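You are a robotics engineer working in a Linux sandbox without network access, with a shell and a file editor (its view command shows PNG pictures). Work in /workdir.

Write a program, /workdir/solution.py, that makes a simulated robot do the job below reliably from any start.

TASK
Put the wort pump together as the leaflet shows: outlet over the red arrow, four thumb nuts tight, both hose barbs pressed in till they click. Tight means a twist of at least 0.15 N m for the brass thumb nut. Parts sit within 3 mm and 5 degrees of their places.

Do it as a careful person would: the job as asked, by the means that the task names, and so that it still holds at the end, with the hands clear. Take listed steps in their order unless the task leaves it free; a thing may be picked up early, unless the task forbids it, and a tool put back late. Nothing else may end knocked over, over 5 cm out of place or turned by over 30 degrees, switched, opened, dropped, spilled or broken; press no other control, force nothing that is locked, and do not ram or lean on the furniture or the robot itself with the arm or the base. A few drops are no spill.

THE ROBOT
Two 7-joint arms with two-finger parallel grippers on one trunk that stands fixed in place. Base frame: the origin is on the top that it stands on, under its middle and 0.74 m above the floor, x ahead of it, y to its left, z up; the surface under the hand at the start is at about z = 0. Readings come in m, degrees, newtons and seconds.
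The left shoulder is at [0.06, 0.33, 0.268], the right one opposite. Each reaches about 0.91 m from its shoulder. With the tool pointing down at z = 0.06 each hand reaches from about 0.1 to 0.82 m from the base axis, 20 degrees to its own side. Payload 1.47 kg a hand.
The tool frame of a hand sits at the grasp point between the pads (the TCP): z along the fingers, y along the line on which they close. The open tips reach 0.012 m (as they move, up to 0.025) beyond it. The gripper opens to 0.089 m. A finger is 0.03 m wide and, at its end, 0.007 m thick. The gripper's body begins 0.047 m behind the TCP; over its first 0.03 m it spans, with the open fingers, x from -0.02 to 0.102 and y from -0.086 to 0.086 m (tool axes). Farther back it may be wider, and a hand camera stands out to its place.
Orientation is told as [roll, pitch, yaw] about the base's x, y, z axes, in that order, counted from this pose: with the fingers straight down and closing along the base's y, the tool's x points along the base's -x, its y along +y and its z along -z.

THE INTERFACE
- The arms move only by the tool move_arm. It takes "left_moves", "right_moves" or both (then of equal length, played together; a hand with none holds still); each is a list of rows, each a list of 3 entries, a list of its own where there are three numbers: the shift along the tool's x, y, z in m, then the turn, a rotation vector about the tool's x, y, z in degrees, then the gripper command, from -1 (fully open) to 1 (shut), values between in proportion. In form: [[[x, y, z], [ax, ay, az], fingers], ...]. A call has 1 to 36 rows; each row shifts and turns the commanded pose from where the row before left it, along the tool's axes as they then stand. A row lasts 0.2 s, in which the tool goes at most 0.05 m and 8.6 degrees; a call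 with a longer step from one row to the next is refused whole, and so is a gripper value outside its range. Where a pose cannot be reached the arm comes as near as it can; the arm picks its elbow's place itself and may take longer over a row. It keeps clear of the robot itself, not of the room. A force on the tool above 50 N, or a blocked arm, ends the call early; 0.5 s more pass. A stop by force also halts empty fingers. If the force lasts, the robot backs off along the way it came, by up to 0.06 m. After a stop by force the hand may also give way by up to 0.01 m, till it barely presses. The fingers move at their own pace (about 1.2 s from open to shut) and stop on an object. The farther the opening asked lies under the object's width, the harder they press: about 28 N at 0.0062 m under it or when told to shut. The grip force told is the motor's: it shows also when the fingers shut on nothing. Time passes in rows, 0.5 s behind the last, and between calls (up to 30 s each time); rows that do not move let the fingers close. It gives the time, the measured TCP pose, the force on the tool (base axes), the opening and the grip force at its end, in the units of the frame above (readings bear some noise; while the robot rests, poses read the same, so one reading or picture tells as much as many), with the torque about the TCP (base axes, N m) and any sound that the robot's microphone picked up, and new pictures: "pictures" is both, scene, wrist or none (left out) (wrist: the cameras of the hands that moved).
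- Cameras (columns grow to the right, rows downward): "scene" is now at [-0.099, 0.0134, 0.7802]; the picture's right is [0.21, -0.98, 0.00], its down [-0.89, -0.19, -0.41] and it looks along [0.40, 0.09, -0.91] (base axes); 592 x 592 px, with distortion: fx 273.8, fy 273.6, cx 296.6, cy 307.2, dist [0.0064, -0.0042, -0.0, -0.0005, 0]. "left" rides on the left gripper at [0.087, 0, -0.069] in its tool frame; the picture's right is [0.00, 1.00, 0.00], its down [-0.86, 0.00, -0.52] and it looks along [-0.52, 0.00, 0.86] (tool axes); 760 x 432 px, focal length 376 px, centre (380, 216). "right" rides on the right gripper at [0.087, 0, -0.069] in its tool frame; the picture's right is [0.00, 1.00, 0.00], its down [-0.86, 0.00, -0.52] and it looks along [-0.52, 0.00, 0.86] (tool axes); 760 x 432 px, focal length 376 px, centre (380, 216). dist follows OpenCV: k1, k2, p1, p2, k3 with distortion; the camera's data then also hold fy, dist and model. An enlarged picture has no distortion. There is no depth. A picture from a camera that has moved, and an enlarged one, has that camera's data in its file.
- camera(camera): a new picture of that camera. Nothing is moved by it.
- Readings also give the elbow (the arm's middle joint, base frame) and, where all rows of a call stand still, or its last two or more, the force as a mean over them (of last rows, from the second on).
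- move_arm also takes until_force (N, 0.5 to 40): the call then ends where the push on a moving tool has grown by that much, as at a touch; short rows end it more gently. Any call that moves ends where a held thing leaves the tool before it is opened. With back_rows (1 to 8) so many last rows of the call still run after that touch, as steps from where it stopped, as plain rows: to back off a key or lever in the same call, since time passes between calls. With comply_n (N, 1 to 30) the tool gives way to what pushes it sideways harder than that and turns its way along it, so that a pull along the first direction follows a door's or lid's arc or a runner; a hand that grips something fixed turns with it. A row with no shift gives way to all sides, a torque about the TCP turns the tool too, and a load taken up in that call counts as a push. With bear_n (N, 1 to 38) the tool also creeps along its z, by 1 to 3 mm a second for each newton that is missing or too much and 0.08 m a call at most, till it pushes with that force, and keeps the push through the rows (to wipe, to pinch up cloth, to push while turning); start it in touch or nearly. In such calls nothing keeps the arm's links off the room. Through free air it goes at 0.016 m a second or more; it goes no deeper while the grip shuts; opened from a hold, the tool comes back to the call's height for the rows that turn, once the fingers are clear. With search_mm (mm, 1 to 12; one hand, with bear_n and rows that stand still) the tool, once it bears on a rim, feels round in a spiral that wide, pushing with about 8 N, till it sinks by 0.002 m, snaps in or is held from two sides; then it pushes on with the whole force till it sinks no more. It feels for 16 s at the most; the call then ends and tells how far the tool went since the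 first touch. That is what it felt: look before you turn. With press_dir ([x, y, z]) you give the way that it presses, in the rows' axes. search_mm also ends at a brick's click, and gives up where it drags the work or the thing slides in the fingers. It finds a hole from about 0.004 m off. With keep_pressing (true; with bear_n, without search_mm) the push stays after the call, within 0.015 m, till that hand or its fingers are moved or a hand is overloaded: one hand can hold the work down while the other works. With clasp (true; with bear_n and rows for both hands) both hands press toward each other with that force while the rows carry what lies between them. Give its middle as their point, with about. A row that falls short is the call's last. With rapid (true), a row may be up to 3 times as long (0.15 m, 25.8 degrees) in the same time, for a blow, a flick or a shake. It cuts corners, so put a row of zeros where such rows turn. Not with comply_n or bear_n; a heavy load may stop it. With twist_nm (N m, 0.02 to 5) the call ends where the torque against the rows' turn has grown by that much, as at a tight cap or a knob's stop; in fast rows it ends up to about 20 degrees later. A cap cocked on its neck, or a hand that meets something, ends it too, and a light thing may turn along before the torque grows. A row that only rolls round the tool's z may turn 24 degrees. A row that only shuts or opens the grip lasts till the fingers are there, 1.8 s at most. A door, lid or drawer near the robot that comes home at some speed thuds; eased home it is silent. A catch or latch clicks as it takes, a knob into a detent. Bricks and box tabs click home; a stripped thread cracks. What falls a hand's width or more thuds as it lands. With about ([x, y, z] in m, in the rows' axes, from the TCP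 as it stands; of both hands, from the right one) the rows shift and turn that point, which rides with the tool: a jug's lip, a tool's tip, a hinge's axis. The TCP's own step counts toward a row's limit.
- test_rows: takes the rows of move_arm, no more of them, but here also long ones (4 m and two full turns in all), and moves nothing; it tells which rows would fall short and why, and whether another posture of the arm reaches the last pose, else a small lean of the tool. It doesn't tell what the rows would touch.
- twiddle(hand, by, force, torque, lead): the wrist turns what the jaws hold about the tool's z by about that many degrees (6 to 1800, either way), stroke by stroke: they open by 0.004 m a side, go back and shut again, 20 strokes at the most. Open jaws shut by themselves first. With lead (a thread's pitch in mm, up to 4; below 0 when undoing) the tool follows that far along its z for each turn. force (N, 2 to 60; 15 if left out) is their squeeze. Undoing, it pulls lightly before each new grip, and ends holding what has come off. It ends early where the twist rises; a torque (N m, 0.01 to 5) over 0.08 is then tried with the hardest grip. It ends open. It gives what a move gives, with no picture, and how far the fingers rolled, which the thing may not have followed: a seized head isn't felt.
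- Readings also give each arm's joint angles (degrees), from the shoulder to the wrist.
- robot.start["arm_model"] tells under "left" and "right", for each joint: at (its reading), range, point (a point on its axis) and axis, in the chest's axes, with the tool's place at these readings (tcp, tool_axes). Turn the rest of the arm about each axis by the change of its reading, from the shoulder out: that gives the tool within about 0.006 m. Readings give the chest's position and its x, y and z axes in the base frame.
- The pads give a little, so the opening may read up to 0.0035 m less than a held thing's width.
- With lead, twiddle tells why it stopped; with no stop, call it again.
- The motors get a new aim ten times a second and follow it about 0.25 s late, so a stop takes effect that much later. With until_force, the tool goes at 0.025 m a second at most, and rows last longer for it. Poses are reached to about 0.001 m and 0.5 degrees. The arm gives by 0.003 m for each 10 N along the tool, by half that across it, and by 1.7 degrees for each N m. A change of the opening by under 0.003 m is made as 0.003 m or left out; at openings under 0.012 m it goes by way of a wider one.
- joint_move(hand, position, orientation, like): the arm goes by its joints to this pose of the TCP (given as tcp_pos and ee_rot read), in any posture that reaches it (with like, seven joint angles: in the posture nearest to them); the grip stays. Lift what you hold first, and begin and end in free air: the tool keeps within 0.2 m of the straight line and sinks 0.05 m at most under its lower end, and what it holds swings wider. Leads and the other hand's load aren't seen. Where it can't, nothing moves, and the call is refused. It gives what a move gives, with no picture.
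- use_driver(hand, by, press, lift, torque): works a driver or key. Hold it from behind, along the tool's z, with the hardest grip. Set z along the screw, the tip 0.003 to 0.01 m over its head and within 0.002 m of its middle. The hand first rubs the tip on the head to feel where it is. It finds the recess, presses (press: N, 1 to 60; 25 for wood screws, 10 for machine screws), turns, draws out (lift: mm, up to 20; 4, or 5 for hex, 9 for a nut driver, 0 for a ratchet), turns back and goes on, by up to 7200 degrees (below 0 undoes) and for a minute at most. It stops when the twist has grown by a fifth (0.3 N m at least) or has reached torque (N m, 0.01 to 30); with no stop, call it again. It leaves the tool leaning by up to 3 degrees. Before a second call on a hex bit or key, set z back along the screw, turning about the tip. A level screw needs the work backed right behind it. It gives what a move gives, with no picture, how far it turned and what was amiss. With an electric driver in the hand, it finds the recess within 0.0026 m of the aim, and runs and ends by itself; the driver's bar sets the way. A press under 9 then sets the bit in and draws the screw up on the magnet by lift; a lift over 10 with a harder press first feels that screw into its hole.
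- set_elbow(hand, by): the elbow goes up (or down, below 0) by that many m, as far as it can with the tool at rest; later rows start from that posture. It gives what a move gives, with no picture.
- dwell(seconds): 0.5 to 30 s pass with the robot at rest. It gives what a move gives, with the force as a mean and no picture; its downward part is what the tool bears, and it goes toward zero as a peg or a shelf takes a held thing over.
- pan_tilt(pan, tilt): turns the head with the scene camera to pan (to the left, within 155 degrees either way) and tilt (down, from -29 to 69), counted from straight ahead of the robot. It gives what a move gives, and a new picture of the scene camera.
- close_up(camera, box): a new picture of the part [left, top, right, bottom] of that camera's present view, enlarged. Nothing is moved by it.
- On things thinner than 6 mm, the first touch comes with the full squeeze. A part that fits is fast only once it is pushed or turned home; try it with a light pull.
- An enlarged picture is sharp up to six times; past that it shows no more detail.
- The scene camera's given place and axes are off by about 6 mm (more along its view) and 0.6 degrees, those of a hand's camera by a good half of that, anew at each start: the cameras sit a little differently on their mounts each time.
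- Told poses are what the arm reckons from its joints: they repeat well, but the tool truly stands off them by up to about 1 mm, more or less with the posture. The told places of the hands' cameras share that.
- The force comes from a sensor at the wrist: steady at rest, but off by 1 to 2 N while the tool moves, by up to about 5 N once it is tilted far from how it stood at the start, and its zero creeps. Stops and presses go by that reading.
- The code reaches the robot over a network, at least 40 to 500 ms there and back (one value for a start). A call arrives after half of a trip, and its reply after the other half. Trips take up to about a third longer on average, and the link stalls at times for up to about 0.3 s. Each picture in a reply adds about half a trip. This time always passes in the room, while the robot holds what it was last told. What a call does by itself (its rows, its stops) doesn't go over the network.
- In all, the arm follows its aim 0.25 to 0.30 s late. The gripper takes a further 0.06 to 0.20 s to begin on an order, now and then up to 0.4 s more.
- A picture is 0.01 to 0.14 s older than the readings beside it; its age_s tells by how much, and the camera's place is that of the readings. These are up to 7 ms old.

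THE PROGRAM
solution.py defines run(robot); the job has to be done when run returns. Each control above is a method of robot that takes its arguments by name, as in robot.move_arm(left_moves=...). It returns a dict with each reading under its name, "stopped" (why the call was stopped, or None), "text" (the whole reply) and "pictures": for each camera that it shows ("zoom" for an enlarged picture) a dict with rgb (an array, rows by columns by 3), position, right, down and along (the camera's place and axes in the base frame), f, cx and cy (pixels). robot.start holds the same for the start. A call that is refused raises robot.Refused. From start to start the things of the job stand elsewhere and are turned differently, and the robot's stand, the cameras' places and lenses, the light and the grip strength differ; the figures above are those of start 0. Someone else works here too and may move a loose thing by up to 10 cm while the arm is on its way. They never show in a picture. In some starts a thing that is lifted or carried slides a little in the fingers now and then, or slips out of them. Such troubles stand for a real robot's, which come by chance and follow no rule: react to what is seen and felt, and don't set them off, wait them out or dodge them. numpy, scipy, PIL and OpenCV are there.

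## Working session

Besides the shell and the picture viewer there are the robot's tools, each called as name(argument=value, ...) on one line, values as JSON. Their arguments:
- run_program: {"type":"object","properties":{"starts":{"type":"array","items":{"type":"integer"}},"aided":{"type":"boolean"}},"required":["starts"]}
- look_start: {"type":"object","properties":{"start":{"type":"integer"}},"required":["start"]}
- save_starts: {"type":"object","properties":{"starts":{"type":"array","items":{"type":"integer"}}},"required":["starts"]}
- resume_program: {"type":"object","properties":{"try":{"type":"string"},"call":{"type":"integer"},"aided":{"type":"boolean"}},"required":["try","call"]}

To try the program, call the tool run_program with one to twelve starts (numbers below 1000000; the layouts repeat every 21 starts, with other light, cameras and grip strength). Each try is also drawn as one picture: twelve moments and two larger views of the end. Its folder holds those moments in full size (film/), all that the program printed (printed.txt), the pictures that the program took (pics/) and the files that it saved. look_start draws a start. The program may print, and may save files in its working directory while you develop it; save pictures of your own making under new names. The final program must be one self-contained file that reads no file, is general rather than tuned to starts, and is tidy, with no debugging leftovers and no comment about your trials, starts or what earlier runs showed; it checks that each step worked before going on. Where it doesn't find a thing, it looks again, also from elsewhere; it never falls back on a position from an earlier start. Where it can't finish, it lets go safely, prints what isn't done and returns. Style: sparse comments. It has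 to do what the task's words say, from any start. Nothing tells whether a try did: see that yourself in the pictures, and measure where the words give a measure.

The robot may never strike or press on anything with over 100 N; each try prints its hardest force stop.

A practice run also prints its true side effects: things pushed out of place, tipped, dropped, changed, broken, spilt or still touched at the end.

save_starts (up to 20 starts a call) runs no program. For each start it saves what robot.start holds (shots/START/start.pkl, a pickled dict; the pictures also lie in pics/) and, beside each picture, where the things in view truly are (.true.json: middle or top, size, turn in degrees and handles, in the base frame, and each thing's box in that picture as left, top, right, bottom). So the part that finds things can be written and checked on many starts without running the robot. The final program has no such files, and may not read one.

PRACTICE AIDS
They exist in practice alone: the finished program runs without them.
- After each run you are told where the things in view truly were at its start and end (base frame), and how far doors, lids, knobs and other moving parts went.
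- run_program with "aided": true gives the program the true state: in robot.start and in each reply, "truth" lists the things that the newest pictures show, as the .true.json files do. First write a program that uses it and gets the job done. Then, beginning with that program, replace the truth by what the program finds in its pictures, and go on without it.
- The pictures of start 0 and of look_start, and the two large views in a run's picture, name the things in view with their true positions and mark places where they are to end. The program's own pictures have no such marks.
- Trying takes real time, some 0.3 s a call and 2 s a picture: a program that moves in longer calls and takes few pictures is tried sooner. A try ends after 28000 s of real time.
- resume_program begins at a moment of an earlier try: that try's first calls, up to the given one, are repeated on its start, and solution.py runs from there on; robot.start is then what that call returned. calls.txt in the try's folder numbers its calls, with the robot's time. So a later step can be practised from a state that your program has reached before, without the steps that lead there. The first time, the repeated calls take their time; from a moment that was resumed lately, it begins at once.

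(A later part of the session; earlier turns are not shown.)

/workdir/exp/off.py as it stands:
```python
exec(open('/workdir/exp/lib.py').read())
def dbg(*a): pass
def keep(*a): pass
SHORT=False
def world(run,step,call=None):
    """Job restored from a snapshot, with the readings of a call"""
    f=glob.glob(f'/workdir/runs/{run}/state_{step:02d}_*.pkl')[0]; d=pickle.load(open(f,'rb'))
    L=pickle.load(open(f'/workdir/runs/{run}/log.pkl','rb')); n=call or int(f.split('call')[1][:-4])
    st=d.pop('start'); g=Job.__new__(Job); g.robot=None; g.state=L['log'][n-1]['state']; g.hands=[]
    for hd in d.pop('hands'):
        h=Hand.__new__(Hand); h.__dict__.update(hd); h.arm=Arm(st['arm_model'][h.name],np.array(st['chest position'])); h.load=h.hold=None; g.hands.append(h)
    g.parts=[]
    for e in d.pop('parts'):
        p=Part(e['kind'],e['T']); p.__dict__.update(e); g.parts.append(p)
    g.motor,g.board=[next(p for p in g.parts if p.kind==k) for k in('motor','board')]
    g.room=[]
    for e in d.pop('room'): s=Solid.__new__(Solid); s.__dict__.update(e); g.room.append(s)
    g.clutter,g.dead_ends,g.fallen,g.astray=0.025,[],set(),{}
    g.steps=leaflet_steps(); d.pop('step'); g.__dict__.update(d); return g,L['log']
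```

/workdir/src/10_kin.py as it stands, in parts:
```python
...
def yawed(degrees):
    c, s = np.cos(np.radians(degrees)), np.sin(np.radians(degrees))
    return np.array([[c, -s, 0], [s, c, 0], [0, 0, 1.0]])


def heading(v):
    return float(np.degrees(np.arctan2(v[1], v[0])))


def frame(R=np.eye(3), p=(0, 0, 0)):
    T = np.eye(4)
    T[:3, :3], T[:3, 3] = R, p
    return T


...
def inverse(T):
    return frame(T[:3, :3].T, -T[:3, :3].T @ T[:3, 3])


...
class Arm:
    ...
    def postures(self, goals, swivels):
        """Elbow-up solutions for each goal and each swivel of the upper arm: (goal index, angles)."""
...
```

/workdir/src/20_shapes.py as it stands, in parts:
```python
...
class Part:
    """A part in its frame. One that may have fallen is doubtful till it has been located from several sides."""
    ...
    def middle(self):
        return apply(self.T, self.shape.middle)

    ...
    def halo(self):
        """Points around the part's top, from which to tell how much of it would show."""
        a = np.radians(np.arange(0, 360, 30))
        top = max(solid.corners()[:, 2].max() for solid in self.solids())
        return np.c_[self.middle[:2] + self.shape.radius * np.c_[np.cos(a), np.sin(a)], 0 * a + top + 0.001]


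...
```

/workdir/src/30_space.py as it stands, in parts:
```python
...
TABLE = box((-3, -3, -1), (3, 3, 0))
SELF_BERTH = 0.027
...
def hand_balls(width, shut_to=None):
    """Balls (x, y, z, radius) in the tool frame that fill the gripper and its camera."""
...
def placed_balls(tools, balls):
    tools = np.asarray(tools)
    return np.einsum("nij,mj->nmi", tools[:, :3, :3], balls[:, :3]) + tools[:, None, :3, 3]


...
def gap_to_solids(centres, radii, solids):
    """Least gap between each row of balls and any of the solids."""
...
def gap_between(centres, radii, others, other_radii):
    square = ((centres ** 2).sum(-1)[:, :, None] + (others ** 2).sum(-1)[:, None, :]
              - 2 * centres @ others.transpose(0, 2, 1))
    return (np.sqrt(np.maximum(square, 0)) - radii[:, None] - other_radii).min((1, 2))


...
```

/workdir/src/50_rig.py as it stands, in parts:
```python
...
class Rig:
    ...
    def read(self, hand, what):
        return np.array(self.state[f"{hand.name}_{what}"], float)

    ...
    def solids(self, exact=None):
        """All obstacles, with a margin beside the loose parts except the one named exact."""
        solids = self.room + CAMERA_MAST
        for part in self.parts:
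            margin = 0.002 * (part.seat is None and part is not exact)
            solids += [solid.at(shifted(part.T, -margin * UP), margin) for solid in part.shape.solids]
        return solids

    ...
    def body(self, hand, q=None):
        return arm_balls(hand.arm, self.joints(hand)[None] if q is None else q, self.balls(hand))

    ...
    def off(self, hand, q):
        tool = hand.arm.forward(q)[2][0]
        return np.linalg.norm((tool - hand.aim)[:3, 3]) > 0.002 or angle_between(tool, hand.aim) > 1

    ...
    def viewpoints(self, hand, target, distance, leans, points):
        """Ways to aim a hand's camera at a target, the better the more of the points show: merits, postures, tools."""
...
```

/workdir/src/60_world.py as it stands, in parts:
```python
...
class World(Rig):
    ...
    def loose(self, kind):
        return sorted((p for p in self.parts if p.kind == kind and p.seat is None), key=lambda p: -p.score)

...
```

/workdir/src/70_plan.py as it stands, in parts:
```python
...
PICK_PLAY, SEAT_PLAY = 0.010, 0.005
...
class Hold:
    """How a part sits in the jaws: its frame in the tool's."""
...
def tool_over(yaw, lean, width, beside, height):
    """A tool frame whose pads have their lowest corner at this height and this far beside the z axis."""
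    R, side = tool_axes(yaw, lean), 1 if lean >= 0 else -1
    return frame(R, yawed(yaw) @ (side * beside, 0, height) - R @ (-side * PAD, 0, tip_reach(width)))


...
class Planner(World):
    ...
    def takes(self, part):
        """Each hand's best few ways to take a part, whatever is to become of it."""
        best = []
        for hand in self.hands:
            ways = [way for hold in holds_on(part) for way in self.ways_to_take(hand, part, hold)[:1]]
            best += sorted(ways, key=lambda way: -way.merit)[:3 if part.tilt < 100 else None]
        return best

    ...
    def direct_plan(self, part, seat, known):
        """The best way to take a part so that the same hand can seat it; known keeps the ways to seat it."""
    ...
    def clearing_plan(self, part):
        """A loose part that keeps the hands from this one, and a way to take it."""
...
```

```bash
cd /workdir; sed -n 650,856p runs/028_start115/out.txt | sed 's/\(left\|right\) joints allow[^/]*//; s/ F \[[^]]*\]//' | cut -c1-170 | grep -v "close_up\|camera {" | head -170
```

```text
=== step 14 nut real 1780
   468 joint r t790.8 r1786 [0.2544, -0.2772, 0.456] [-0.1, 0.2, 91.4] w 0.0281 0.0  
   469 joint l t792.8 r1789 [0.1966, -0.0461, 0.2465] [-4.8, 15.3, -25.4] w 0.0315 0.1  
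   470 joint l t794.5 r1792 [0.1782, -0.213, 0.1849] [0.0, 49.9, 15.0] w 0.0315 0.1  
trace nut [ 0.08  -0.238  0.006]
   472 joint l t800.7 r1803 [0.3417, 0.0469, 0.3678] [-4.1, 27.1, 26.8] w 0.0315 0.0  
   473 joint l t803.2 r1806 [0.2617, 0.3293, 0.4554] [0.1, -0.1, 59.9] w 0.0315 0.1  
   474 joint r t804.5 r1808 [0.2608, -0.3305, 0.4553] [0.1, 0.0, 75.5] w 0.0281 0.0  
   475 pan_tilt {'pan': 10.638228299496248, 'tilt': 60} 
resurvey 0.85 [ 0.001 -0.    -0.001] 0.3
board again [0. 0. 0.]
   484 joint l t826.0 r1858 [0.2548, 0.0786, 0.2168] [0.1, 15.0, 60.0] w 0.0315 0.1  
   486 joint l t829.6 r1864 [0.3327, 0.061, 0.1952] [0.2, -14.9, 164.9] w 0.0315 0.1  
   488 joint l t832.5 r1869 [0.2775, 0.1579, 0.1948] [0.0, -15.2, -105.0] w 0.0315 0.1  
inspect nut [-0.02 -0.36  0.01] 185
   490 joint r t838.0 r1880 [0.1799, -0.165, 0.4322] [0.3, -1.2, 130.6] w 0.0281 0.1  
   491 joint r t840.0 r1883 [-0.0018, -0.1321, 0.4089] [0.4, -3.1, -174.5] w 0.0281 0.1  
   492 joint r t842.0 r1886 [-0.1384, -0.2616, 0.3855] [0.5, -4.6, -120.4] w 0.0281 0.1  
   493 joint r t848.1 r1895 [-0.072, -0.2692, 0.1848] [0.2, 50.2, 120.1] w 0.0281 0.1  
inspect nut [ 0.07 -0.41  0.01] 175
inspect nut [-0.15 -0.2   0.01] 174
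   495 joint r t852.6 r1903 [-0.1412, -0.2124, 0.2114] [0.1, 15.0, 105.1] w 0.0281 0.0  
inspect nut [ 0.21 -0.02  0.01] 164
   497 joint l t860.0 r1917 [0.2248, -0.0237, 0.2104] [-0.2, 14.8, 165.0] w 0.0315 0.1  
inspect nut [ 0.19 -0.5   0.01] 160
   499 joint l t867.4 r1930 [0.2148, -0.2296, 0.2189] [16.8, 14.0, 113.1] w 0.0315 0.1  
   500 joint l t870.7 r1934 [0.2393, -0.4103, 0.1859] [0.0, 50.0, 60.2] w 0.0315 0.1  
inspect nut [-0.2  -0.18  0.01] 148
   502 joint l t874.7 r1940 [0.3539, 0.0353, 0.369] [-0.3, 6.1, 47.7] w 0.0315 0.1  
   503 joint l t876.7 r1942 [0.2611, 0.3297, 0.4557] [0.0, 0.1, 88.3] w 0.0315 0.1  
   504 joint r t878.0 r1944 [-0.1946, -0.1952, 0.211] [0.0, 15.2, 105.1] w 0.0281 0.0  
inspect nut [ 0.4  -0.32  0.01] 140
inspect nut [-0.25 -0.16  0.01] 136
   506 joint r t882.6 r1952 [-0.2527, -0.1781, 0.2115] [-0.3, 15.2, 90.1] w 0.0281 0.0  
inspect nut [ 0.44 -0.28  0.01] 129
inspect nut [ 0.44 -0.36  0.01] 125
inspect nut [ 0.47 -0.25  0.01] 123
inspect nut [ 0.47 -0.32  0.01] 119
inspect nut [-0.31 -0.11  0.01] 117
   508 joint r t886.1 r1958 [-0.3102, -0.124, 0.2105] [-0.1, 15.0, 74.8] w 0.0281 0.1  
inspect nut [ 0.51 -0.21  0.01] 105
inspect nut [ 0.51 -0.28  0.01] 101
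inspect nut [-0.34 -0.07  0.01] 99
   510 joint r t889.1 r1963 [-0.3451, -0.0898, 0.2103] [0.0, 15.0, 75.0] w 0.0281 0.0  
inspect nut [ 0.54 -0.25  0.01] 92
inspect nut [ 0.54 -0.18  0.01] 90
inspect nut [-0.15  0.19  0.01] 86
   512 joint l t894.2 r1971 [0.1777, 0.1736, 0.3507] [10.4, 22.9, 28.8] w 0.0315 0.1  
   513 joint l t895.9 r1973 [-0.007, 0.1589, 0.2782] [0.1, 49.8, -30.0] w 0.0315 0.0  
   514 joint l t897.3 r1975 [-0.0595, 0.1432, 0.1851] [0.3, 50.1, -29.8] w 0.0315 0.0  
inspect nut [ 0.58 -0.21  0.01] 83
inspect nut [ 0.58 -0.14  0.01] 81
inspect nut [ 0.61 -0.18  0.01] 77
inspect nut [ 0.61 -0.11  0.01] 75
inspect nut [ 0.65 -0.14  0.01] 71
inspect nut [0.17 0.33 0.01] 69
   516 joint l t899.7 r1978 [-0.0047, 0.1414, 0.227] [-0.1, 49.8, -29.8] w 0.0315 0.1  
   517 joint l t901.4 r1980 [0.1607, 0.1557, 0.456] [-0.3, 0.3, 0.2] w 0.0315 0.1  
SETBACK no free way for the right arm 
   518 joint l t910.2 r1995 [0.17, -0.1917, 0.185] [0.3, 50.3, 30.0] w 0.0315 0.0  
   520 joint l t916.0 r2006 [0.2607, 0.3302, 0.4558] [-0.1, 0.0, 60.0] w 0.0315 0.1  
   521 joint r t920.9 r2014 [-0.116, -0.2529, 0.3877] [-0.1, -0.6, 91.2] w 0.0281 0.1  
   522 joint r t922.9 r2016 [0.0116, -0.1413, 0.4115] [-0.2, -0.2, 40.2] w 0.0281 0.0  
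   523 joint r t924.8 r2019 [0.1814, -0.174, 0.4341] [-0.1, -0.3, -10.5] w 0.0281 0.0  
   524 joint r t927.0 r2022 [0.2608, -0.3303, 0.4554] [-0.1, 0.1, -61.8] w 0.0281 0.1  
   525 pan_tilt {'pan': 8.930975725289835, 'tilt': 60} 
resurvey 0.84 [ 0.001 -0.    -0.001] 0.3
board again [ 0.  0. -0.]
   534 joint l t946.9 r2066 [0.255, 0.0789, 0.2174] [-0.1, 15.0, 60.1] w 0.0315 0.0  
   536 joint l t950.5 r2071 [0.3331, 0.0611, 0.1952] [0.1, -15.2, 165.0] w 0.0315 0.0  
   538 joint l t953.5 r2076 [0.2777, 0.1578, 0.1951] [0.1, -15.1, -105.2] w 0.0315 0.1  
inspect nut [ 0.65 -0.07  0.01] 65
inspect nut [0.14 0.37 0.01] 61
   540 joint l t956.5 r2080 [0.0601, 0.129, 0.4554] [0.1, 0.1, -174.9] w 0.0315 0.1  
   541 joint r t959.0 r2082 [0.365, 0.0072, 0.3812] [12.5, 28.7, -34.8] w 0.0281 0.0  
   542 joint r t961.4 r2085 [0.2087, 0.2992, 0.1858] [-0.2, 50.0, -45.1] w 0.0281 0.1  
inspect nut [ 0.68 -0.11  0.01] 30
inspect nut [0.21 0.37 0.01] 28
   544 joint r t966.9 r2093 [0.2374, 0.352, 0.2089] [0.0, 29.9, -30.1] w 0.0281 0.0  
inspect nut [ 0.68 -0.04  0.01] 25
   546 joint r t972.2 r2101 [0.4627, -0.0651, 0.423] [1.3, 15.9, -62.5] w 0.0281 0.0  
   547 joint r t974.3 r2103 [0.254, -0.3824, 0.4556] [0.2, 0.0, -104.0] w 0.0281 0.0  
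   548 joint l t977.5 r2107 [0.2889, -0.0601, 0.4302] [26.1, -2.3, 123.6] w 0.0315 0.0  
   549 joint l t980.6 r2111 [0.6823, 0.0957, 0.2549] [-0.1, 50.0, 75.1] w 0.0315 0.1  
   550 joint l t981.9 r2112 [0.7102, 0.0591, 0.1851] [0.0, 50.0, 75.1] w 0.0315 0.0  
inspect nut [ 0.74 -0.02  0.01] 16
   552 joint l t984.9 r2117 [0.7381, 0.0806, 0.1852] [0.1, 50.0, 90.0] w 0.0315 0.0  
inspect nut [0.33 0.67 0.01] 12
   554 joint l t988.8 r2122 [0.3366, 0.6526, 0.2111] [-0.1, 15.0, 104.8] w 0.0315 0.1  
inspect nut [0.38 0.72 0.01] 2
   556 joint l t992.5 r2128 [0.4015, 0.6571, 0.1992] [-0.1, -0.2, 105.1] w 0.0315 0.2  
SETBACK no nut is to be seen 
   558 joint r t995.4 r2132 [0.2193, -0.2073, 0.4559] [0.0, 0.0, -51.5] w 0.0281 0.1  
   559 joint r t997.4 r2134 [0.0594, -0.1294, 0.4559] [0.0, 0.0, 1.2] w 0.0281 0.2  
   560 joint l t1000.3 r2137 [0.5459, 0.1851, 0.1943] [3.3, 23.9, 57.2] w 0.0315 0.0  
   561 joint l t1003.1 r2140 [0.1854, -0.2092, 0.2189] [0.1, 49.7, 0.2] w 0.0315 0.0  
   562 joint l t1005.0 r2141 [0.183, -0.2421, 0.1852] [0.1, 49.7, 0.2] w 0.0315 0.0  
trace nut [ 0.081 -0.238  0.006]
   564 joint l t1010.3 r2148 [0.3634, 0.0425, 0.3867] [-0.2, 25.3, 24.3] w 0.0315 0.0  
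   565 joint l t1012.9 r2150 [0.2615, 0.3293, 0.4552] [0.0, 0.2, 60.0] w 0.0315 0.0  
   566 joint r t1014.8 r2152 [0.2016, -0.1887, 0.4561] [-0.3, 0.1, -43.8] w 0.0281 0.1  
   567 joint r t1016.8 r2153 [0.2612, -0.3303, 0.4555] [-0.1, -0.1, -88.2] w 0.0281 0.0  
   568 pan_tilt {'pan': 11.74304578505281, 'tilt': 60} 
resurvey 0.85 [ 0.001 -0.    -0.001] 0.3
board again [-0.  0.  0.]
   577 joint l t1038.4 r2194 [0.2565, 0.0785, 0.2169] [0.0, 14.9, 74.9] w 0.0315 0.1  
   579 joint l t1043.1 r2199 [0.278, 0.1576, 0.1947] [0.2, -15.2, -105.2] w 0.0315 0.2  
   581 joint r t1045.2 r2202 [0.2339, -0.2294, 0.4559] [0.1, 0.0, -58.2] w 0.0281 0.1  
   582 joint l t1047.4 r2204 [0.2261, 0.0161, 0.218] [-0.3, 49.9, -120.4] w 0.0315 0.1  
   583 joint l t1048.4 r2205 [0.2154, 0.0093, 0.192] [0.0, 50.1, -120.0] w 0.0315 0.0  
inspect nut [ 0.14 -0.3   0.01] 225
   585 joint r t1050.6 r2207 [0.2017, -0.1877, 0.4556] [0.1, -0.1, -43.8] w 0.0281 0.0  
   586 joint l t1052.8 r2209 [0.2357, -0.1426, 0.1197] [-0.4, 26.5, 166.2] w 0.0315 0.1  
   587 joint l t1055.0 r2211 [0.1367, -0.2019, 0.1857] [-0.2, 50.1, 89.7] w 0.0315 0.1  
inspect nut [-0.02 -0.36  0.01] 205
   589 joint l t1058.1 r2215 [0.4886, 0.0892, 0.3301] [-1.1, 30.7, 164.2] w 0.0315 0.0  
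   590 joint l t1060.5 r2217 [0.261, 0.3304, 0.456] [0.2, 0.1, -148.2] w 0.0315 0.1  
   591 joint r t1063.2 r2220 [0.025, -0.1276, 0.4209] [0.1, 2.2, 9.7] w 0.0281 0.1  
   592 joint r t1065.2 r2222 [-0.1292, -0.2392, 0.3853] [0.1, 4.7, 62.6] w 0.0281 0.0  
   593 joint r t1067.6 r2223 [-0.0722, -0.2691, 0.1851] [-0.1, 50.1, 119.9] w 0.0281 0.1  
inspect nut [ 0.07 -0.41  0.01] 194
inspect nut [-0.11 -0.16  0.01] 193
   595 joint r t1073.5 r2232 [-0.1398, -0.2097, 0.2808] [-0.2, 29.8, 29.9] w 0.0281 0.0  
   596 joint r t1074.8 r2234 [-0.0806, -0.1435, 0.209] [-0.1, 30.5, 29.9] w 0.0281 0.1  
inspect nut [ 0.26 -0.07  0.01] 95
   598 joint l t1080.4 r2242 [0.3088, -0.0244, 0.1998] [-0.2, -0.1, -135.1] w 0.0315 0.1  
inspect nut [-0.11 -0.09  0.01] 86
   600 joint r t1086.5 r2252 [-0.0929, -0.1562, 0.1998] [0.1, 0.1, 105.0] w 0.0281 0.1  
inspect nut [ 0.14 -0.51  0.01] 81
   602 joint l t1090.9 r2259 [0.2613, 0.3301, 0.4559] [0.1, -0.5, -80.6] w 0.0315 0.1  
   603 joint r t1093.1 r2261 [0.1007, -0.1173, 0.2056] [1.9, 3.1, 40.8] w 0.0281 0.0  
   604 joint r t1095.1 r2263 [0.2388, -0.236, 0.2114] [2.3, 7.0, -23.1] w 0.0281 0.1  
   605 joint r t1097.2 r2265 [0.233, -0.4037, 0.2182] [1.9, 11.1, -86.5] w 0.0281 0.0  
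   606 joint r t1099.3 r2267 [0.1106, -0.497, 0.2248] [0.0, 15.1, -150.0] w 0.0281 0.0  
   607 joint r t1100.5 r2268 [0.1516, -0.5055, 0.2107] [-0.2, 14.8, -149.9] w 0.0281 0.0  
inspect nut [-0.08  0.02  0.01] 63
   609 joint r t1103.8 r2274 [0.1786, -0.4773, 0.2866] [0.1, 14.8, -149.9] w 0.0281 0.1  
   610 joint r t1106.1 r2276 [0.2612, -0.3291, 0.456] [-0.2, -0.2, -69.8] w 0.0281 0.0  
   611 joint r t1109.2 r2281 [0.2612, -0.3295, 0.4557] [-0.2, -0.1, -69.0] w 0.0281 0.1  
SETBACK no free way for the left arm 
   612 joint r t1118.0 r2295 [0.1602, -0.1558, 0.4558] [0.0, 0.0, -9.5] w 0.0281 0.1  
   613 joint l t1120.4 r2298 [0.4032, 0.0535, 0.3051] [16.6, 20.2, -168.4] w 0.0315 0.1  
   614 joint l t1122.7 r2301 [0.084, -0.1372, 0.1852] [-0.2, 49.9, 89.9] w 0.0315 0.0  
SETBACK no way to take the nut 
SETBACK no way to take the nut 
SETBACK no way to take the nut 
SETBACK no way to take the nut 
SETBACK no way to take the nut 
SETBACK no way to take the nut 
```

```bash
cd /workdir; cat > /tmp/r3.py <<'E'
exec(open('/workdir/exp/off.py').read())
import time
for s in (0,6,11,12,13,14):
    g,L=world('028_start115',s)
    print(s,[(p.middle.round(3).tolist(),round(p.score,2),p.doubtful,p.located) for p in g.loose('nut')],g.fallen,g.astray)
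print([(p.kind,p.middle.round(3).tolist()) for p in g.parts if p.seat is None])
p=Part('nut',frame(p=(0.082,-0.24,0))); g.parts.append(p); st=g.steps[14]
t=time.time(); w=g.direct_plan(p,st.rest,{}); print(w and (w.hand.name,round(w.hold.lean),round(w.merit,2),w.postures.round().tolist()),time.time()-t)
print([(w.hand.name,round(w.hold.lean),round(w.merit,2)) for w in g.takes(p)])
c=g.clearing_plan(p); print(c and (c[0].kind,c[1].merit))
for d in (.165,.2,.25,.3):
    print(d,[len(g.viewpoints(h,p.middle,d,(-15,0,15,50),p.halo())[0]) for h in g.hands],[len(g.viewpoints(h,p.middle,d,(30,70,),p.halo())[0]) for h in g.hands])
E
python /tmp/r3.py; cat src/45_detect.py
```

```text
0 [([0.164, 0.172, 0.008], 0.94, False, False), ([0.081, -0.24, 0.008], 0.92, False, False), ([0.415, 0.025, 0.008], 0.92, False, False), ([-0.033, -0.14, 0.008], 0.78, False, False)] set() {}
6 [([0.082, -0.239, 0.008], 1.14, False, False), ([-0.032, -0.138, 0.008], 1.1, False, False), ([0.164, 0.172, 0.008], 0.94, False, False), ([0.415, 0.025, 0.008], 0.92, False, False)] set() {}
11 [([0.082, -0.239, 0.008], 1.14, False, False), ([-0.032, -0.138, 0.008], 1.1, False, False), ([0.414, 0.025, 0.008], 1.03, False, False), ([0.166, 0.171, 0.008], 1.01, False, False)] {'sleeve'} {}
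12 [([0.082, -0.239, 0.008], 1.14, False, False), ([-0.032, -0.138, 0.008], 1.1, False, False), ([0.166, 0.171, 0.008], 1.01, False, False)] {'sleeve'} {}
13 [([0.082, -0.239, 0.008], 1.14, False, False), ([-0.032, -0.138, 0.008], 1.1, False, False)] {'sleeve'} {}
14 [([0.082, -0.239, 0.008], 1.14, False, False)] {'sleeve'} {}
[('board', [0.169, -0.127, 0.014]), ('blue barb', [0.296, -0.092, 0.011]), ('nut', [0.082, -0.239, 0.008]), ('red barb', [0.044, -0.18, 0.011])]
None 0.7247679233551025
[]
None
0.165 [0, 0] [0, 0]
0.2 [5, 6] [2, 0]
0.25 [10, 16] [4, 2]
0.3 [13, 19] [5, 3]


# ---------------------------------------------------------------- finding parts

ON_SIDE, UPSIDE_DOWN = turn((0, 1, 0), 90), turn((0, 1, 0), 180)
BOARD_TOP = 0.028

# kind: colour, least share of that colour, least edge match, height in the parts board, radius on which it lies
LOOKS = {
    "motor": ("blue", 0.1, 0.28, None, None),
    "board": ("wood", 0.5, 0.3, None, None),
    "housing": ("dark", 0.4, 0.35, None, None),
    "cover": ("white", 0.4, 0.42, None, None),
    "impeller": ("orange", 0.45, 0.35, None, None),
    "seal": ("red", 0.12, 0.45, 0.036, None),
    "red barb": ("red", 0.6, 0.2, None, 0.011),
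    "blue barb": ("blue", 0.6, 0.2, None, 0.011),
    "nut": ("yellow", 0.25, 0.5, None, 0.0112),
    "washer": ("green", 0.35, 0.55, 0.036, None),
    "sleeve": ("white", 0.3, 0.5, None, 0.007),
    "shaft": ("white", 0.12, 0.25, 0.004, 0.004),
}


def colour_masks(view):
    """For each colour, masks of the pixels that have it, the strictest first."""
    red, blue = np.moveaxis(chroma(view.rgb), 2, 0)
    green = greenness(view.rgb)
    light = view.smooth[..., 1] - np.median(view.smooth[..., 1][green] if green.any() else view.smooth[..., 1])
    plain = (np.abs(red) < 0.13) & (np.abs(blue) < 0.22) & ~green
    yellow = (red > -0.14) & (red + blue < -0.42) & (blue < -0.45)
    glare = (view.rgb[..., :2].min(2) > 215) & (blue < red - 0.02)
    depth = cv2.GaussianBlur(red + blue, (0, 0), 1.2)
    window = 2 * int(np.clip(0.008 * view.scale(view.hit(view.size / 2, 0)), 3, 60)) + 1
    usual = cv2.medianBlur(np.clip(128 + 128 * depth[::4, ::4], 0, 255).astype(np.uint8), window) / 128 - 1
    return {
        "blue": [(blue - red > 0.4) & (blue > 0.12)],
        "red": [(red > 0.45) & (red + blue > 0.25)],
        "orange": [(red > r) & (blue < b) & (red + blue < 0.15) for r, b in ((0.25, -0.42), (0.12, -0.22))],
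        "yellow": [yellow, yellow | glare | (red > -0.05) & (red + blue < -0.25)],
        "wood": [(red > 0.06) & (red < 0.4) & (blue < -0.12) & (blue > -0.6)],
        "green": [green & (depth < cv2.resize(usual, tuple(view.size)) - 0.08)],
        "white": [plain & (light > -0.45), plain & (light > 0.1)],
        "dark": [~green & (np.abs(red) < 0.25) & (np.abs(blue) < 0.25) & (light < -0.3)],
    }


def silhouette(view, solids):
    mask = np.zeros(view.rgb.shape[:2], np.uint8)
    for solid in solids:
        cv2.fillConvexPoly(mask, cv2.convexHull(np.round(view.project(solid.corners())).astype(np.int32)), 1)
    return mask > 0


def resting_poses(kind, on_board, fallen):
    """How a part may rest: (axes, height of its origin, range of yaws that look different)."""
    shape, (stowed, side) = SHAPES[kind], LOOKS[kind][3:]
    floor = BOARD_TOP if on_board else 0.0
    upright = (np.eye(3), floor, min(shape.symmetry, 180 if kind in ("motor", "board") else 360))
    lying = [(ON_SIDE, floor + side, 180 if kind in ("sleeve", "shaft") else 360)] if side else []
    if stowed:
        poses = [(np.eye(3), stowed, 0)] if on_board else []
        return poses + (lying or [upright]) if fallen else poses
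    if on_board and not fallen:
        return []
    if "barb" in kind:
        return lying + [upright] * fallen
    if fallen and kind in ("nut", "impeller", "cover"):
        lying.append((UPSIDE_DOWN, floor + shape.height, shape.symmetry))
    return [upright] + lying * fallen


def yaw_spread(shape, T):
    """The spread of a fit in which a part stays on what it rests on."""
    turns = shape.symmetry or abs(T[2, 2]) < 0.9
    return 0.003, 0.003, 0, 0, 0, 4.0 if turns else 0


def overlap(view, part, mask):
    """How well a part's silhouette and the mask around it cover each other, from 0 to 1."""
    extent = max(np.linalg.norm(solid.corners() - part.middle, axis=1).max() for solid in part.solids())
    ticks = np.linspace(-1.2, 1.2, 60) * extent * view.scale(part.middle)
    pixels = view.project(part.middle) + np.stack(np.meshgrid(ticks, ticks), -1).reshape(-1, 2)
    u, v = np.round(pixels[view.shows(view.hit(pixels, part.middle[2]))]).astype(int).T
    patches = cv2.morphologyEx(mask.astype(np.uint8), cv2.MORPH_CLOSE, np.ones((5, 5), np.uint8))
    contours = cv2.findContours(patches, cv2.RETR_EXTERNAL, cv2.CHAIN_APPROX_SIMPLE)[0]
    patch, inside = cv2.drawContours(patches, contours, -1, 1, -1)[v, u] > 0, silhouette(view, part.solids())[v, u]
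    return (patch & inside).sum() / max((patch | inside).sum(), 1)


def distinct(trials, count):
    """The best of the (match, frame) trials, leaving out those that are turned much like a better one."""
    kept = []
    for match, T in sorted(trials, key=lambda trial: -trial[0]):
        if len(kept) < count and all(angle_between(T, other) > 14 for _, other in kept):
            kept.append((match, T))
    return kept


def match_at(view, kind, mask, pixel, poses):
    """The part, in one of the poses, that best matches the edges and the mask near this pixel; or None."""
    shape, trials, options = SHAPES[kind], [], []
    least_share, least_match = LOOKS[kind][1:3]
    for R, z, yaws in poses:
        middle = (R @ shape.middle)[2]
        at = view.hit(pixel, z + (0.01 if kind == "motor" else middle)) * (1, 1, 0) + UP * (z + middle)
        trials += [align(view, shape, posed(kind, yawed(yaw) @ R, at), 0.9 * max(shape.radius, shape.height / 2))
                   for yaw in np.arange(0, max(yaws, 1), 6 if shape.radius > 0.03 else 12)]
    for match, T in distinct(trials, 6):
        if match < 0.5 * least_match:
            break
        part = Part(kind, fit(view, shape, T, yaw_spread(shape, T), reach=0.05 * shape.radius + 0.001)[1])
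        match, shown = align(view, shape, part.T, 0)[0], view.outline(shape, part.T)[3]
        inside = silhouette(view, part.solids())
        around = grown(inside, 0.25 * shape.radius * view.scale(part.middle) + 2) & ~grown(inside, 1)
        if match < least_match or shown < 0.25 or not inside.any() or not around.any():
            continue
        share, spill = mask[inside].mean(), mask[around].mean()
        part.score = match * min(1.0, (share - spill) / (1.5 * least_share))
        if share > max(least_share * shown, 1.7 * spill):
            options.append(part)
    return max(options, key=lambda part: part.score * overlap(view, part, mask) ** 2, default=None)


def on_bench(bench, point):
    x, y, _ = apply(inverse(bench), point)
    return -BENCH[0] - 0.01 < x < 0.01 and abs(y) < BENCH[1] / 2 + 0.01


def grown(mask, pixels):
    return cv2.dilate(mask.astype(np.uint8), np.ones((2 * int(pixels) + 1,) * 2, np.uint8)) > 0


def blobs_of(view, mask, radius, least=0.15):
    """The middles of the patches in a mask that could be a part of this radius."""
    mask = cv2.morphologyEx(mask.astype(np.uint8), cv2.MORPH_CLOSE, np.ones((3, 3), np.uint8))
    _, _, stats, centres = cv2.connectedComponentsWithStats(mask)
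    return [centres[i] for i in 1 + np.argsort(-stats[1:, 4])[:60]
            if least < stats[i, 4] / (view.scale(view.hit(centres[i], 0.02)) * radius) ** 2 < 16]


def detect(view, kinds, bench, known=(), fallen=()):
    """The parts of these kinds that show in a view, the best matches first. Fallen kinds may lie otherwise."""
    masks, candidates, found = colour_masks(view), [], []
    board = next((p for p in known if p.kind == "board"), None)
    taken = silhouette(view, [s for p in known if p is not board for s in p.solids()])
    free = ~grown(taken, 0.003 * view.scale(view.hit(view.size / 2, 0)))
    view = view.behind(s for p in known for s in p.solids())
    for kind, mask in [(k, m & free) for k in kinds for m in masks[LOOKS[k][0]]]:
        for pixel in blobs_of(view, mask, SHAPES[kind].radius):
            spot = view.hit(pixel, 0.035)
            done = any(p.kind == kind and inside[tuple(pixel[::-1].astype(int))] for p, inside in candidates)
            if done or not on_bench(bench, spot) or not view.shows(spot[None])[0]:
                continue
            on_board = board is not None and board.solids()[0].distance(spot * (1, 1, 0)) < 0.001
            part = match_at(view, kind, mask, pixel, resting_poses(kind, on_board, kind in fallen))
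            if part:
                candidates.append((part, silhouette(view, part.solids())))
    for part, inside in sorted(candidates, key=lambda candidate: -candidate[0].score):
        if not any((inside & other).sum() > 0.5 * min(inside.sum(), other.sum()) for _, other in found):
            found.append((part, inside))
    return [part for part, _ in found]


def traces_of(view, kind, bench, known):
    """Places, on the bench or on the known parts, that have the colour and about the size of a part of this kind."""
    colour, radius, places = LOOKS[kind][0], SHAPES[kind].radius, []
    alike = silhouette(view, [s for part in known if LOOKS[part.kind][0] == colour for s in part.solids(0.003)])
    mask = colour_masks(view)[colour][0] & ~grown(alike, 0.003 * view.scale(view.hit(view.size / 2, 0)))
    supports = [s for part in known for s in part.solids()] + [TABLE]
    for pixel in blobs_of(view, mask, radius, 0.5):
        line = np.array([view.hit(pixel, z) for z in np.arange(0.15, 0, -0.003)])
        place = line[np.argmax(gap_to_solids(line[:, None], np.zeros(1), supports) < 0.007)]
        label = colour == "red" and any(p.kind == "motor" and p.solids()[0].distance(place) < 0.009 for p in known)
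        if on_bench(bench, place) and view.shows(place[None])[0] and not label:
            places.append(place)
    return places


def meeting_point(views, pixels, near):
    across = [np.eye(3) - np.outer(ray, ray) for ray in (view.rays(pixel) for view, pixel in zip(views, pixels))]
    return np.linalg.solve(sum(across) + 1e-3 * np.eye(3), sum(A @ v.eye for A, v in zip(across, views)) + 1e-3 * near)


def attitudes(kind):
    """Axes in which a part may have come to rest on uneven ground."""
    symmetry = SHAPES[kind].symmetry
    for tilt in range(0, 46 if symmetry else 91 if kind in REVERSIBLE else 181, 15):
        for towards in np.linspace(0, 360, max(1, round(24 * np.sin(np.radians(tilt)))), endpoint=False):
            yield from (yawed(towards) @ turn((0, 1, 0), tilt) @ yawed(yaw) for yaw in range(0, symmetry or 1, 12))


def settled(kind, T):
    """The frame, with a round part's y axis level, and moved to a way of resting if it is near to one."""
    part, axis = Part(kind, T), T[:3, 2]
    if not part.shape.symmetry:
        axis = -axis if kind in REVERSIBLE and axis[2] < 0 else axis
        T = posed(kind, yawed(heading(axis)) @ turn((0, 1, 0), np.degrees(np.arccos(axis[2]))), part.middle)
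    for R, z, _ in resting_poses(kind, False, True) + resting_poses(kind, True, True):
        rest = posed(kind, yawed(heading(T[:3, 1]) - 90) @ R, part.middle)
        if angle_between(rest, T) < 6 and abs(rest[2, 3] - z) < 0.002:
            return shifted(rest, (z - rest[2, 3]) * UP)
    return T


def triangulate(views, kind, near):
    """The frame of a part that lies anyhow near a point, from views from several sides; or None."""
    shape, trials, options = SHAPES[kind], [], []
    size = max(shape.radius, shape.height / 2)
    masks = [colour_masks(view)[LOOKS[kind][0]][0] for view in views]
    blobs = [min(blobs_of(view, mask, shape.radius, 0.5), default=None,
                 key=lambda pixel: np.linalg.norm(pixel - view.project(near))) for view, mask in zip(views, masks)]
    starts = [near]
    if sum(blob is not None for blob in blobs) > 1:
        starts.append(meeting_point(*zip(*[pair for pair in zip(views, blobs) if pair[1] is not None]), near))
    if np.linalg.norm(starts[-1] - near) < size:
        starts = starts[-1:]
    for start, R in [(start, R) for start in starts for R in attitudes(kind)]:
        slid = [align(view, shape, posed(kind, R, start), min(size, 0.012) + 0.003, view.T[:3, 2]) for view in views]
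        middle = meeting_point(views, [view.project(apply(T, shape.middle)) for view, (_, T) in zip(views, slid)], start)
        trials.append((sum(match for match, _ in slid), posed(kind, R, middle)))
    spread = (0.004, 0.004, 0.004, 8, 8, 8)
    for _, T in distinct(trials, 12):
        first = 0.12 * size * views[0].scale(near) + 4
        x, share = adjust(shape, views, lambda y: [nudged(T, y, pivot=shape.middle)] * len(views), spread,
                          [first, first, first / 1.5, first / 2.5, 2.5, 2])
        part = Part(kind, nudged(T, x, pivot=shape.middle))
        match = np.mean([align(view, shape, part.T, 0.0005)[0] for view in views])
        cover = np.mean([overlap(view, part, mask) for view, mask in zip(views, masks)])
        options.append((match * (0.1 + cover) ** 2, match, share, part))
    _, match, share, part = max(options, key=lambda option: option[0])
    dbg("located", kind, round(match, 2), round(share, 2), part.middle.round(4), round(part.tilt), round(heading(part.T[:3, 2])))
    for view in views: keep(view, shape, part.T, f"locate{views.index(view)}")
    return settled(kind, part.T) if match > 0.35 and share > 0.3 and part.bottom > -0.003 else None
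```

```bash
cd /workdir; ls exp shots; for f in exp/t4.py exp/t5.py exp/t6.py; do [ -f $f ] && { echo "## $f"; head -40 $f; }; done; cat shots/10/pics/*scene*.true.json | head -c 900
```

```text
exp:
base.py
call.npy
dev.py
e1.py
e2.py
e3.py
e4.py
e5.py
e6.py
e7.py
e8.py
e9.py
lib.py
m1.py
m2.py
m3.py
m4.py
meas.py
off.py
t1.py
t2.py
t3.py
t4.py
t5.py
t6.py
t7.py
w.py

shots:
0
1
10
11
12
13
14
15
16
17
18
19
2
3
4
5
6
7
8
9
## exp/t4.py
exec(open('/workdir/exp/lib.py').read())
L=load('007_start32'); print([t for t in L['log'][5]['truth']+L['log'][7]['truth'] if 'barb' in t['name']])
L=pickle.load(open('/workdir/runs/005_start14/log.pkl','rb')); ims=[]
s=pickle.load(open('/workdir/shots/14/start.pkl','rb')); B=find_bench(View(s['pictures']['scene']))
for i in (34,35,36):
    v=View(L[i]['pic']); m=colour_masks(v)
    for k in('blue barb','red barb'):
        mask=m[LOOKS[k][0]]
        if mask.mean()<0.01: continue
        c=np.argwhere(mask).mean(0)[::-1]
        sc,T=match_at(v,k,c,resting_poses(k,False,False),[])
        sh,T=fit(v,SHAPES[k],T,(.003,.003,.003,0,0,3)); print(i,k,sc,sh,T[:3,3],heading(T[:3,2]))
        im=v.rgb.copy(); draw(im,v,SHAPES[k],T,(255,255,0)); ims.append(im)
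mont(ims,'/workdir/pics/a.png',2,1.2)
## exp/t5.py
# offline planning test on the survey runs, parts from the head's pictures
exec(open('/workdir/exp/lib.py').read())
def world(run):
    L=load(run); g=Planner(FR(L['start'])); es=[e for e in L['log'] if 'pics' in e]; g.state=es[0]['state']
    whole=view_of(es[0]); g.map_room(whole); whole.blockers=g.blockers()
    g.motor=detect(whole,['motor'],g.bench)[0]; g.board=detect(whole,['board'],g.bench)[0]; g.motor.seat=np.eye(4); g.parts+=[g.motor,g.board]
    grid = np.mgrid[-BENCH[0] + 0.02:-0.02:0.025, -BENCH[1] / 2 + 0.02:BENCH[1] / 2:0.025, 0.012:1]
    spots = apply(g.bench, grid.reshape(3, -1).T); room = gap_to_solids(spots[:, None], np.zeros(1), g.solids())
    g.spots = spots[(room > 0.005) & np.all([np.linalg.norm(spots - h.arm.base, axis=1) > 0.07 for h in g.hands], 0)]; g.unseen = np.ones(len(g.spots), bool)
    for e in es[1:]:
        g.state=e['state']; h=e['kw']['camera']; h=g.hands[HANDS.index(h)] if h in HANDS else None
        v=view_of(e); v.blockers=g.blockers(h); g.note(v,h)
    for h in g.hands: h.calibrated=True
    return g
S=lambda x,y,z:frame(p=np.array((x,y,z))/1000)
STEPS=[('housing',S(0,0,66)),('shaft',S(0,0,72)),('washer',S(0,0,77)),('impeller',S(0,0,82)),('washer',S(0,0,105)),('seal',S(0,0,106))]+[('sleeve',S(x,y,94)) for x,y in STUDS_MM]+[('cover',S(0,0,112))]+[('nut',S(x,y,120)) for x,y in STUDS_MM]+[('blue barb',S(0,0,128)),('red barb',S(62,0,104))]
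for run in sys.argv[1:]:
    g=world(run); print(run,'motor',g.motor.T[:2,3].round(2),{k:len(g.loose(k)) for k in COUNTS if len(g.loose(k))!=COUNTS[k]})
    for kind,seat in STEPS:
        t=time.time(); known={}; P=g.loose(kind)
        if not P: print('  ',kind,'none'); p=Part(kind,np.eye(4)); g.parts.append(p)
        else:
            p=P[0]; w=g.direct_plan(p,seat,known)
            if w: 
                put=known[w.hand.name,w.hold.T.round(4).tobytes()][0]
                print('  ',kind,p.middle[:2].round(2),w.hand.name,'lean',round(w.hold.lean),'merit',round(w.merit,2),'drop',round(put.drop*1000),round(time.time()-t,1))
            else:
                r=g.relay_plan(p,seat,known); print('  ',kind,p.middle[:2].round(2),'RELAY',r and (r[0].hand.name,round(r[0].hold.lean),r[0].hold.width,round(r[0].merit,2),r[1][:2,3].round(2)),round(time.time()-t,1))
        p.seat=seat; p.T=g.motor.T@seat
## exp/t6.py
exec(open('/workdir/exp/w.py').read())
ims=[]
for run in ('007_start4','007_start16','007_start32','007_start22'):
    g=world(run); g.parts=[p for p in g.parts if p.kind in('motor','board','red barb','blue barb')]; p=g.loose('blue barb')[0]; print(run,[(q.kind,round(q.score,2),q.middle.round(3)) for q in g.parts[2:]])
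    for c,hold in g.grips_on(p):
        T=p.T@inverse(hold); b=hand_balls(0.034,0.022); P=placed_balls([T],b)[0]
        d=[(min(s.distance(P)-b[:,3]),n,np.argmin(s.distance(P)-b[:,3])) for n,S_ in [('room',g.room),('mast',CAMERA_MAST),('table',[TABLE])]+[(q.kind,q.solids(0.002*(q is not p))) for q in g.parts] for s in S_]
        m=min(d); print('   ',round(lean_of(hold)),round(m[0]*1000,1),m[1],(b[m[2]]*1000).round(),[len(g.ways_to_take(h,p,hold)) for h in g.hands])
    L=load(run); best=None
    for e in L['log']:
        if 'pics' in e and e['control']!='pan_tilt':
            v=view_of(e); u=v.project(p.middle)
            if v.contains(u,60) and (best is None or v.scale(p.middle)>best[0]): best=v.scale(p.middle),v,u
    _,v,u=best; im=v.rgb.copy()
    for q in g.parts: draw(im,v,q.shape,q.T)
    x,y=np.clip(u.astype(int)-120,0,v.size-240); ims.append(im[y:y+240,x:x+240])
mont(ims,'/workdir/pics/a.png',4,1.8)
{"time_s": 0.0, "things": [{"name": "pump motor", "centre": [0.256, 0.083, 0.065], "size": [0.15, 0.12, 0.13], "yaw": -112.0, "tilt": 0, "foot_top_z": [0.0, 0.13], "box": [245, 277, 306, 338]}, {"name": "pump housing", "centre": [0.626, 0.206, 0.025], "size": [0.117, 0.088, 0.05], "yaw": -149.0, "tilt": 0, "foot_top_z": [0.0, 0.05], "box": [231, 198, 264, 225]}, {"name": "thrust washer", "centre": [0.12, -0.177, 0.039], "size": [0.022, 0.022, 0.005], "yaw": -135.0, "tilt": 0, "foot_top_z": [0.036, 0.041], "box": [363, 351, 371, 360]}, {"name": "impeller", "centre": [0.064, 0.101, 0.012], "size": [0.04, 0.04, 0.023], "yaw": -78.0, "tilt": 0, "foot_top_z": [0.0, 0.023], "box": [257, 366, 271, 382]}, {"name": "thrust washer", "centre": [0.081, -0.138, 0.039], "size": [0.022, 0.022, 0.005], "yaw": -135.0, "tilt": 0, "foot_top_z": [0.036, 0.041], "box": [349, 365,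 358, 374]}, {"name": "housin
```

```bash
cd /workdir; cat > /tmp/r4.py <<'E'
exec(open('/workdir/exp/off.py').read())
g,L=world('028_start115',14)
p=g.loose('nut')[0]
def probe(g,p,w=0.0224,play=PICK_PLAY):
  for lean in (-55,-47,-40,-33,-25,-12,0,12,25,33,40,47,55,62,70,78):
    out=[]
    for beside in (0.002,0.008,0.014,0.02):
        hold=Hold(inverse(tool_over(0,lean,w,beside*np.cos(np.radians(lean)),0.005)),w)
        tools=np.array([T@inverse(hold.T) for T in [p.T@frame(yawed(a)) for a in range(0,360,5)]])
        balls=hand_balls(w+play,w); P=placed_balls(tools,balls)
        gs=gap_to_solids(P,balls[:,3],g.solids(p)+[TABLE])
        gc=[]
        for h in g.hands:
            c,r=g.body(h); gc.append(gap_between(P,balls[:,3],c[:,:5],r[:5]+SELF_BERTH*(np.arange(5)>0)))
        m=np.minimum(gs,np.min(gc,0)); k=np.argmax(m)
        out.append(f'{m[k]*1000:5.1f}@{heading(tools[k][:3,0]):4.0f} s{gs[k]*1000:4.0f} c{np.min(gc,0)[k]*1000:4.0f}')
    print(lean,' | '.join(out))
probe(g,p)
g.parts=[q for q in g.parts if q.kind!='red barb']; print('no barb'); probe(g,p)
E
python /tmp/r4.py
```

```text
-55 -23.0@ -10 s -23 c -23 | -23.0@ -10 s -23 c -20 | -23.0@ -10 s -23 c -17 | -23.0@ -15 s -23 c -21
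-47  -4.0@ 120 s  -4 c  -4 |  -4.0@ 115 s  -4 c   0 |  -4.0@ 110 s  -4 c   4 |  -4.0@ 110 s  -4 c   8
-40  -3.9@ 115 s  -3 c  -4 |  -0.3@ 115 s   0 c  -0 |   1.0@ 120 s   1 c   2 |   1.7@ 125 s   2 c   4
-33  -0.0@  60 s  -0 c  -0 |   0.9@ 105 s   2 c   1 |   0.9@ 115 s   1 c   1 |   1.4@ 125 s   2 c   1
-25 -10.2@  75 s   5 c -10 |  -4.8@  75 s   5 c  -5 |   0.7@  75 s   3 c   1 |   3.0@  55 s   4 c   3
-12 -28.6@ 125 s   5 c -29 | -24.9@  25 s   5 c -25 | -21.8@ 130 s   5 c -22 | -18.8@  20 s   4 c -19
0 -29.4@  30 s   4 c -29 | -33.3@  35 s   5 c -33 | -37.8@  35 s   5 c -38 | -36.0@-150 s   5 c -36
12 -31.8@ -50 s   5 c -32 | -29.4@-160 s   5 c -29 | -26.6@ -45 s   5 c -27 | -24.4@-165 s   3 c -24
25 -24.5@-165 s   5 c -24 | -23.2@ -40 s   5 c -23 | -21.1@-170 s   3 c -21 | -19.9@-175 s  -2 c -20
33 -19.9@-170 s   5 c -20 | -17.9@ -35 s   5 c -18 | -16.5@-175 s  -0 c -17 | -15.0@ -30 s   5 c -15
40 -14.6@ -35 s   5 c -15 | -13.3@ -35 s   5 c -13 | -11.7@-175 s  -2 c -12 |  -7.6@-105 s  -5 c  -8
47  -2.7@-105 s   2 c  -3 |   0.8@-120 s   1 c   1 |   1.9@-135 s   2 c   3 |   2.2@ -50 s   3 c   2
55  -0.8@-135 s  -1 c  -0 |   0.0@ -60 s   0 c   0 |   1.4@ -55 s   1 c   1 |   2.7@ -50 s   3 c   3
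62  -1.8@ -55 s  -1 c  -2 |  -0.8@ -50 s   1 c  -1 |   0.8@ -50 s   1 c   1 |   1.6@ -45 s   4 c   2
70  -3.2@ -40 s  -3 c  -2 |  -3.2@ -40 s  -3 c  -1 |  -3.2@ -40 s  -3 c  -0 |  -3.2@ -40 s  -3 c   1
78 -20.0@ -45 s -20 c   0 | -20.0@ -45 s -20 c   1 | -20.0@ -45 s -20 c   1 | -20.0@ -45 s -20 c   2
no barb
-55 -23.0@ -10 s -23 c -23 | -23.0@ -10 s -23 c -20 | -23.0@ -10 s -23 c -17 | -23.0@ -15 s -23 c -21
-47  -4.0@ 120 s  -4 c  -4 |  -4.0@ 115 s  -4 c   0 |  -4.0@ 110 s  -4 c   4 |  -4.0@ 110 s  -4 c   8
-40  -3.9@ 115 s  -3 c  -4 |  -0.3@ 115 s   0 c  -0 |   1.0@ 120 s   1 c   2 |   1.7@ 125 s   2 c   4
-33  -0.0@  60 s  -0 c  -0 |   0.9@ 105 s   2 c   1 |   0.9@ 115 s   1 c   1 |   1.4@ 125 s   2 c   1
-25 -10.2@  75 s   5 c -10 |  -4.8@  75 s   5 c  -5 |   0.7@  75 s   3 c   1 |   3.0@  55 s   4 c   3
-12 -28.6@ 125 s   5 c -29 | -24.9@  25 s   5 c -25 | -21.8@ 130 s   5 c -22 | -18.8@  20 s   4 c -19
0 -29.4@  30 s   4 c -29 | -33.3@  35 s   5 c -33 | -37.8@  35 s   5 c -38 | -36.0@-150 s   5 c -36
12 -31.8@ -50 s   5 c -32 | -29.4@-160 s   5 c -29 | -26.6@ -45 s   5 c -27 | -24.4@-165 s   3 c -24
25 -24.5@-165 s   5 c -24 | -23.2@ -40 s   5 c -23 | -21.1@-170 s   3 c -21 | -19.9@-175 s  -2 c -20
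33 -19.9@-170 s   5 c -20 | -17.9@ -35 s   5 c -18 | -16.5@-175 s  -0 c -17 | -15.0@ -30 s   5 c -15
40 -14.6@ -35 s   5 c -15 | -13.3@ -35 s   5 c -13 | -11.7@-175 s  -2 c -12 |  -7.6@-105 s  -5 c  -8
47  -2.7@-105 s   2 c  -3 |   0.8@-120 s   1 c   1 |   1.9@-135 s   2 c   3 |   2.2@ -50 s   3 c   2
55  -0.8@-135 s  -1 c  -0 |   0.0@ -60 s   0 c   0 |   1.4@ -55 s   1 c   1 |   2.7@ -50 s   3 c   3
62  -1.8@ -55 s  -1 c  -2 |  -0.8@ -50 s   1 c  -1 |   0.8@ -50 s   1 c   1 |   1.6@ -45 s   4 c   2
70  -3.2@ -40 s  -3 c  -2 |  -3.2@ -40 s  -3 c  -1 |  -3.2@ -40 s  -3 c  -0 |  -3.2@ -40 s  -3 c   1
78 -20.0@ -45 s -20 c   0 | -20.0@ -45 s -20 c   1 | -20.0@ -45 s -20 c   1 | -20.0@ -45 s -20 c   2
```

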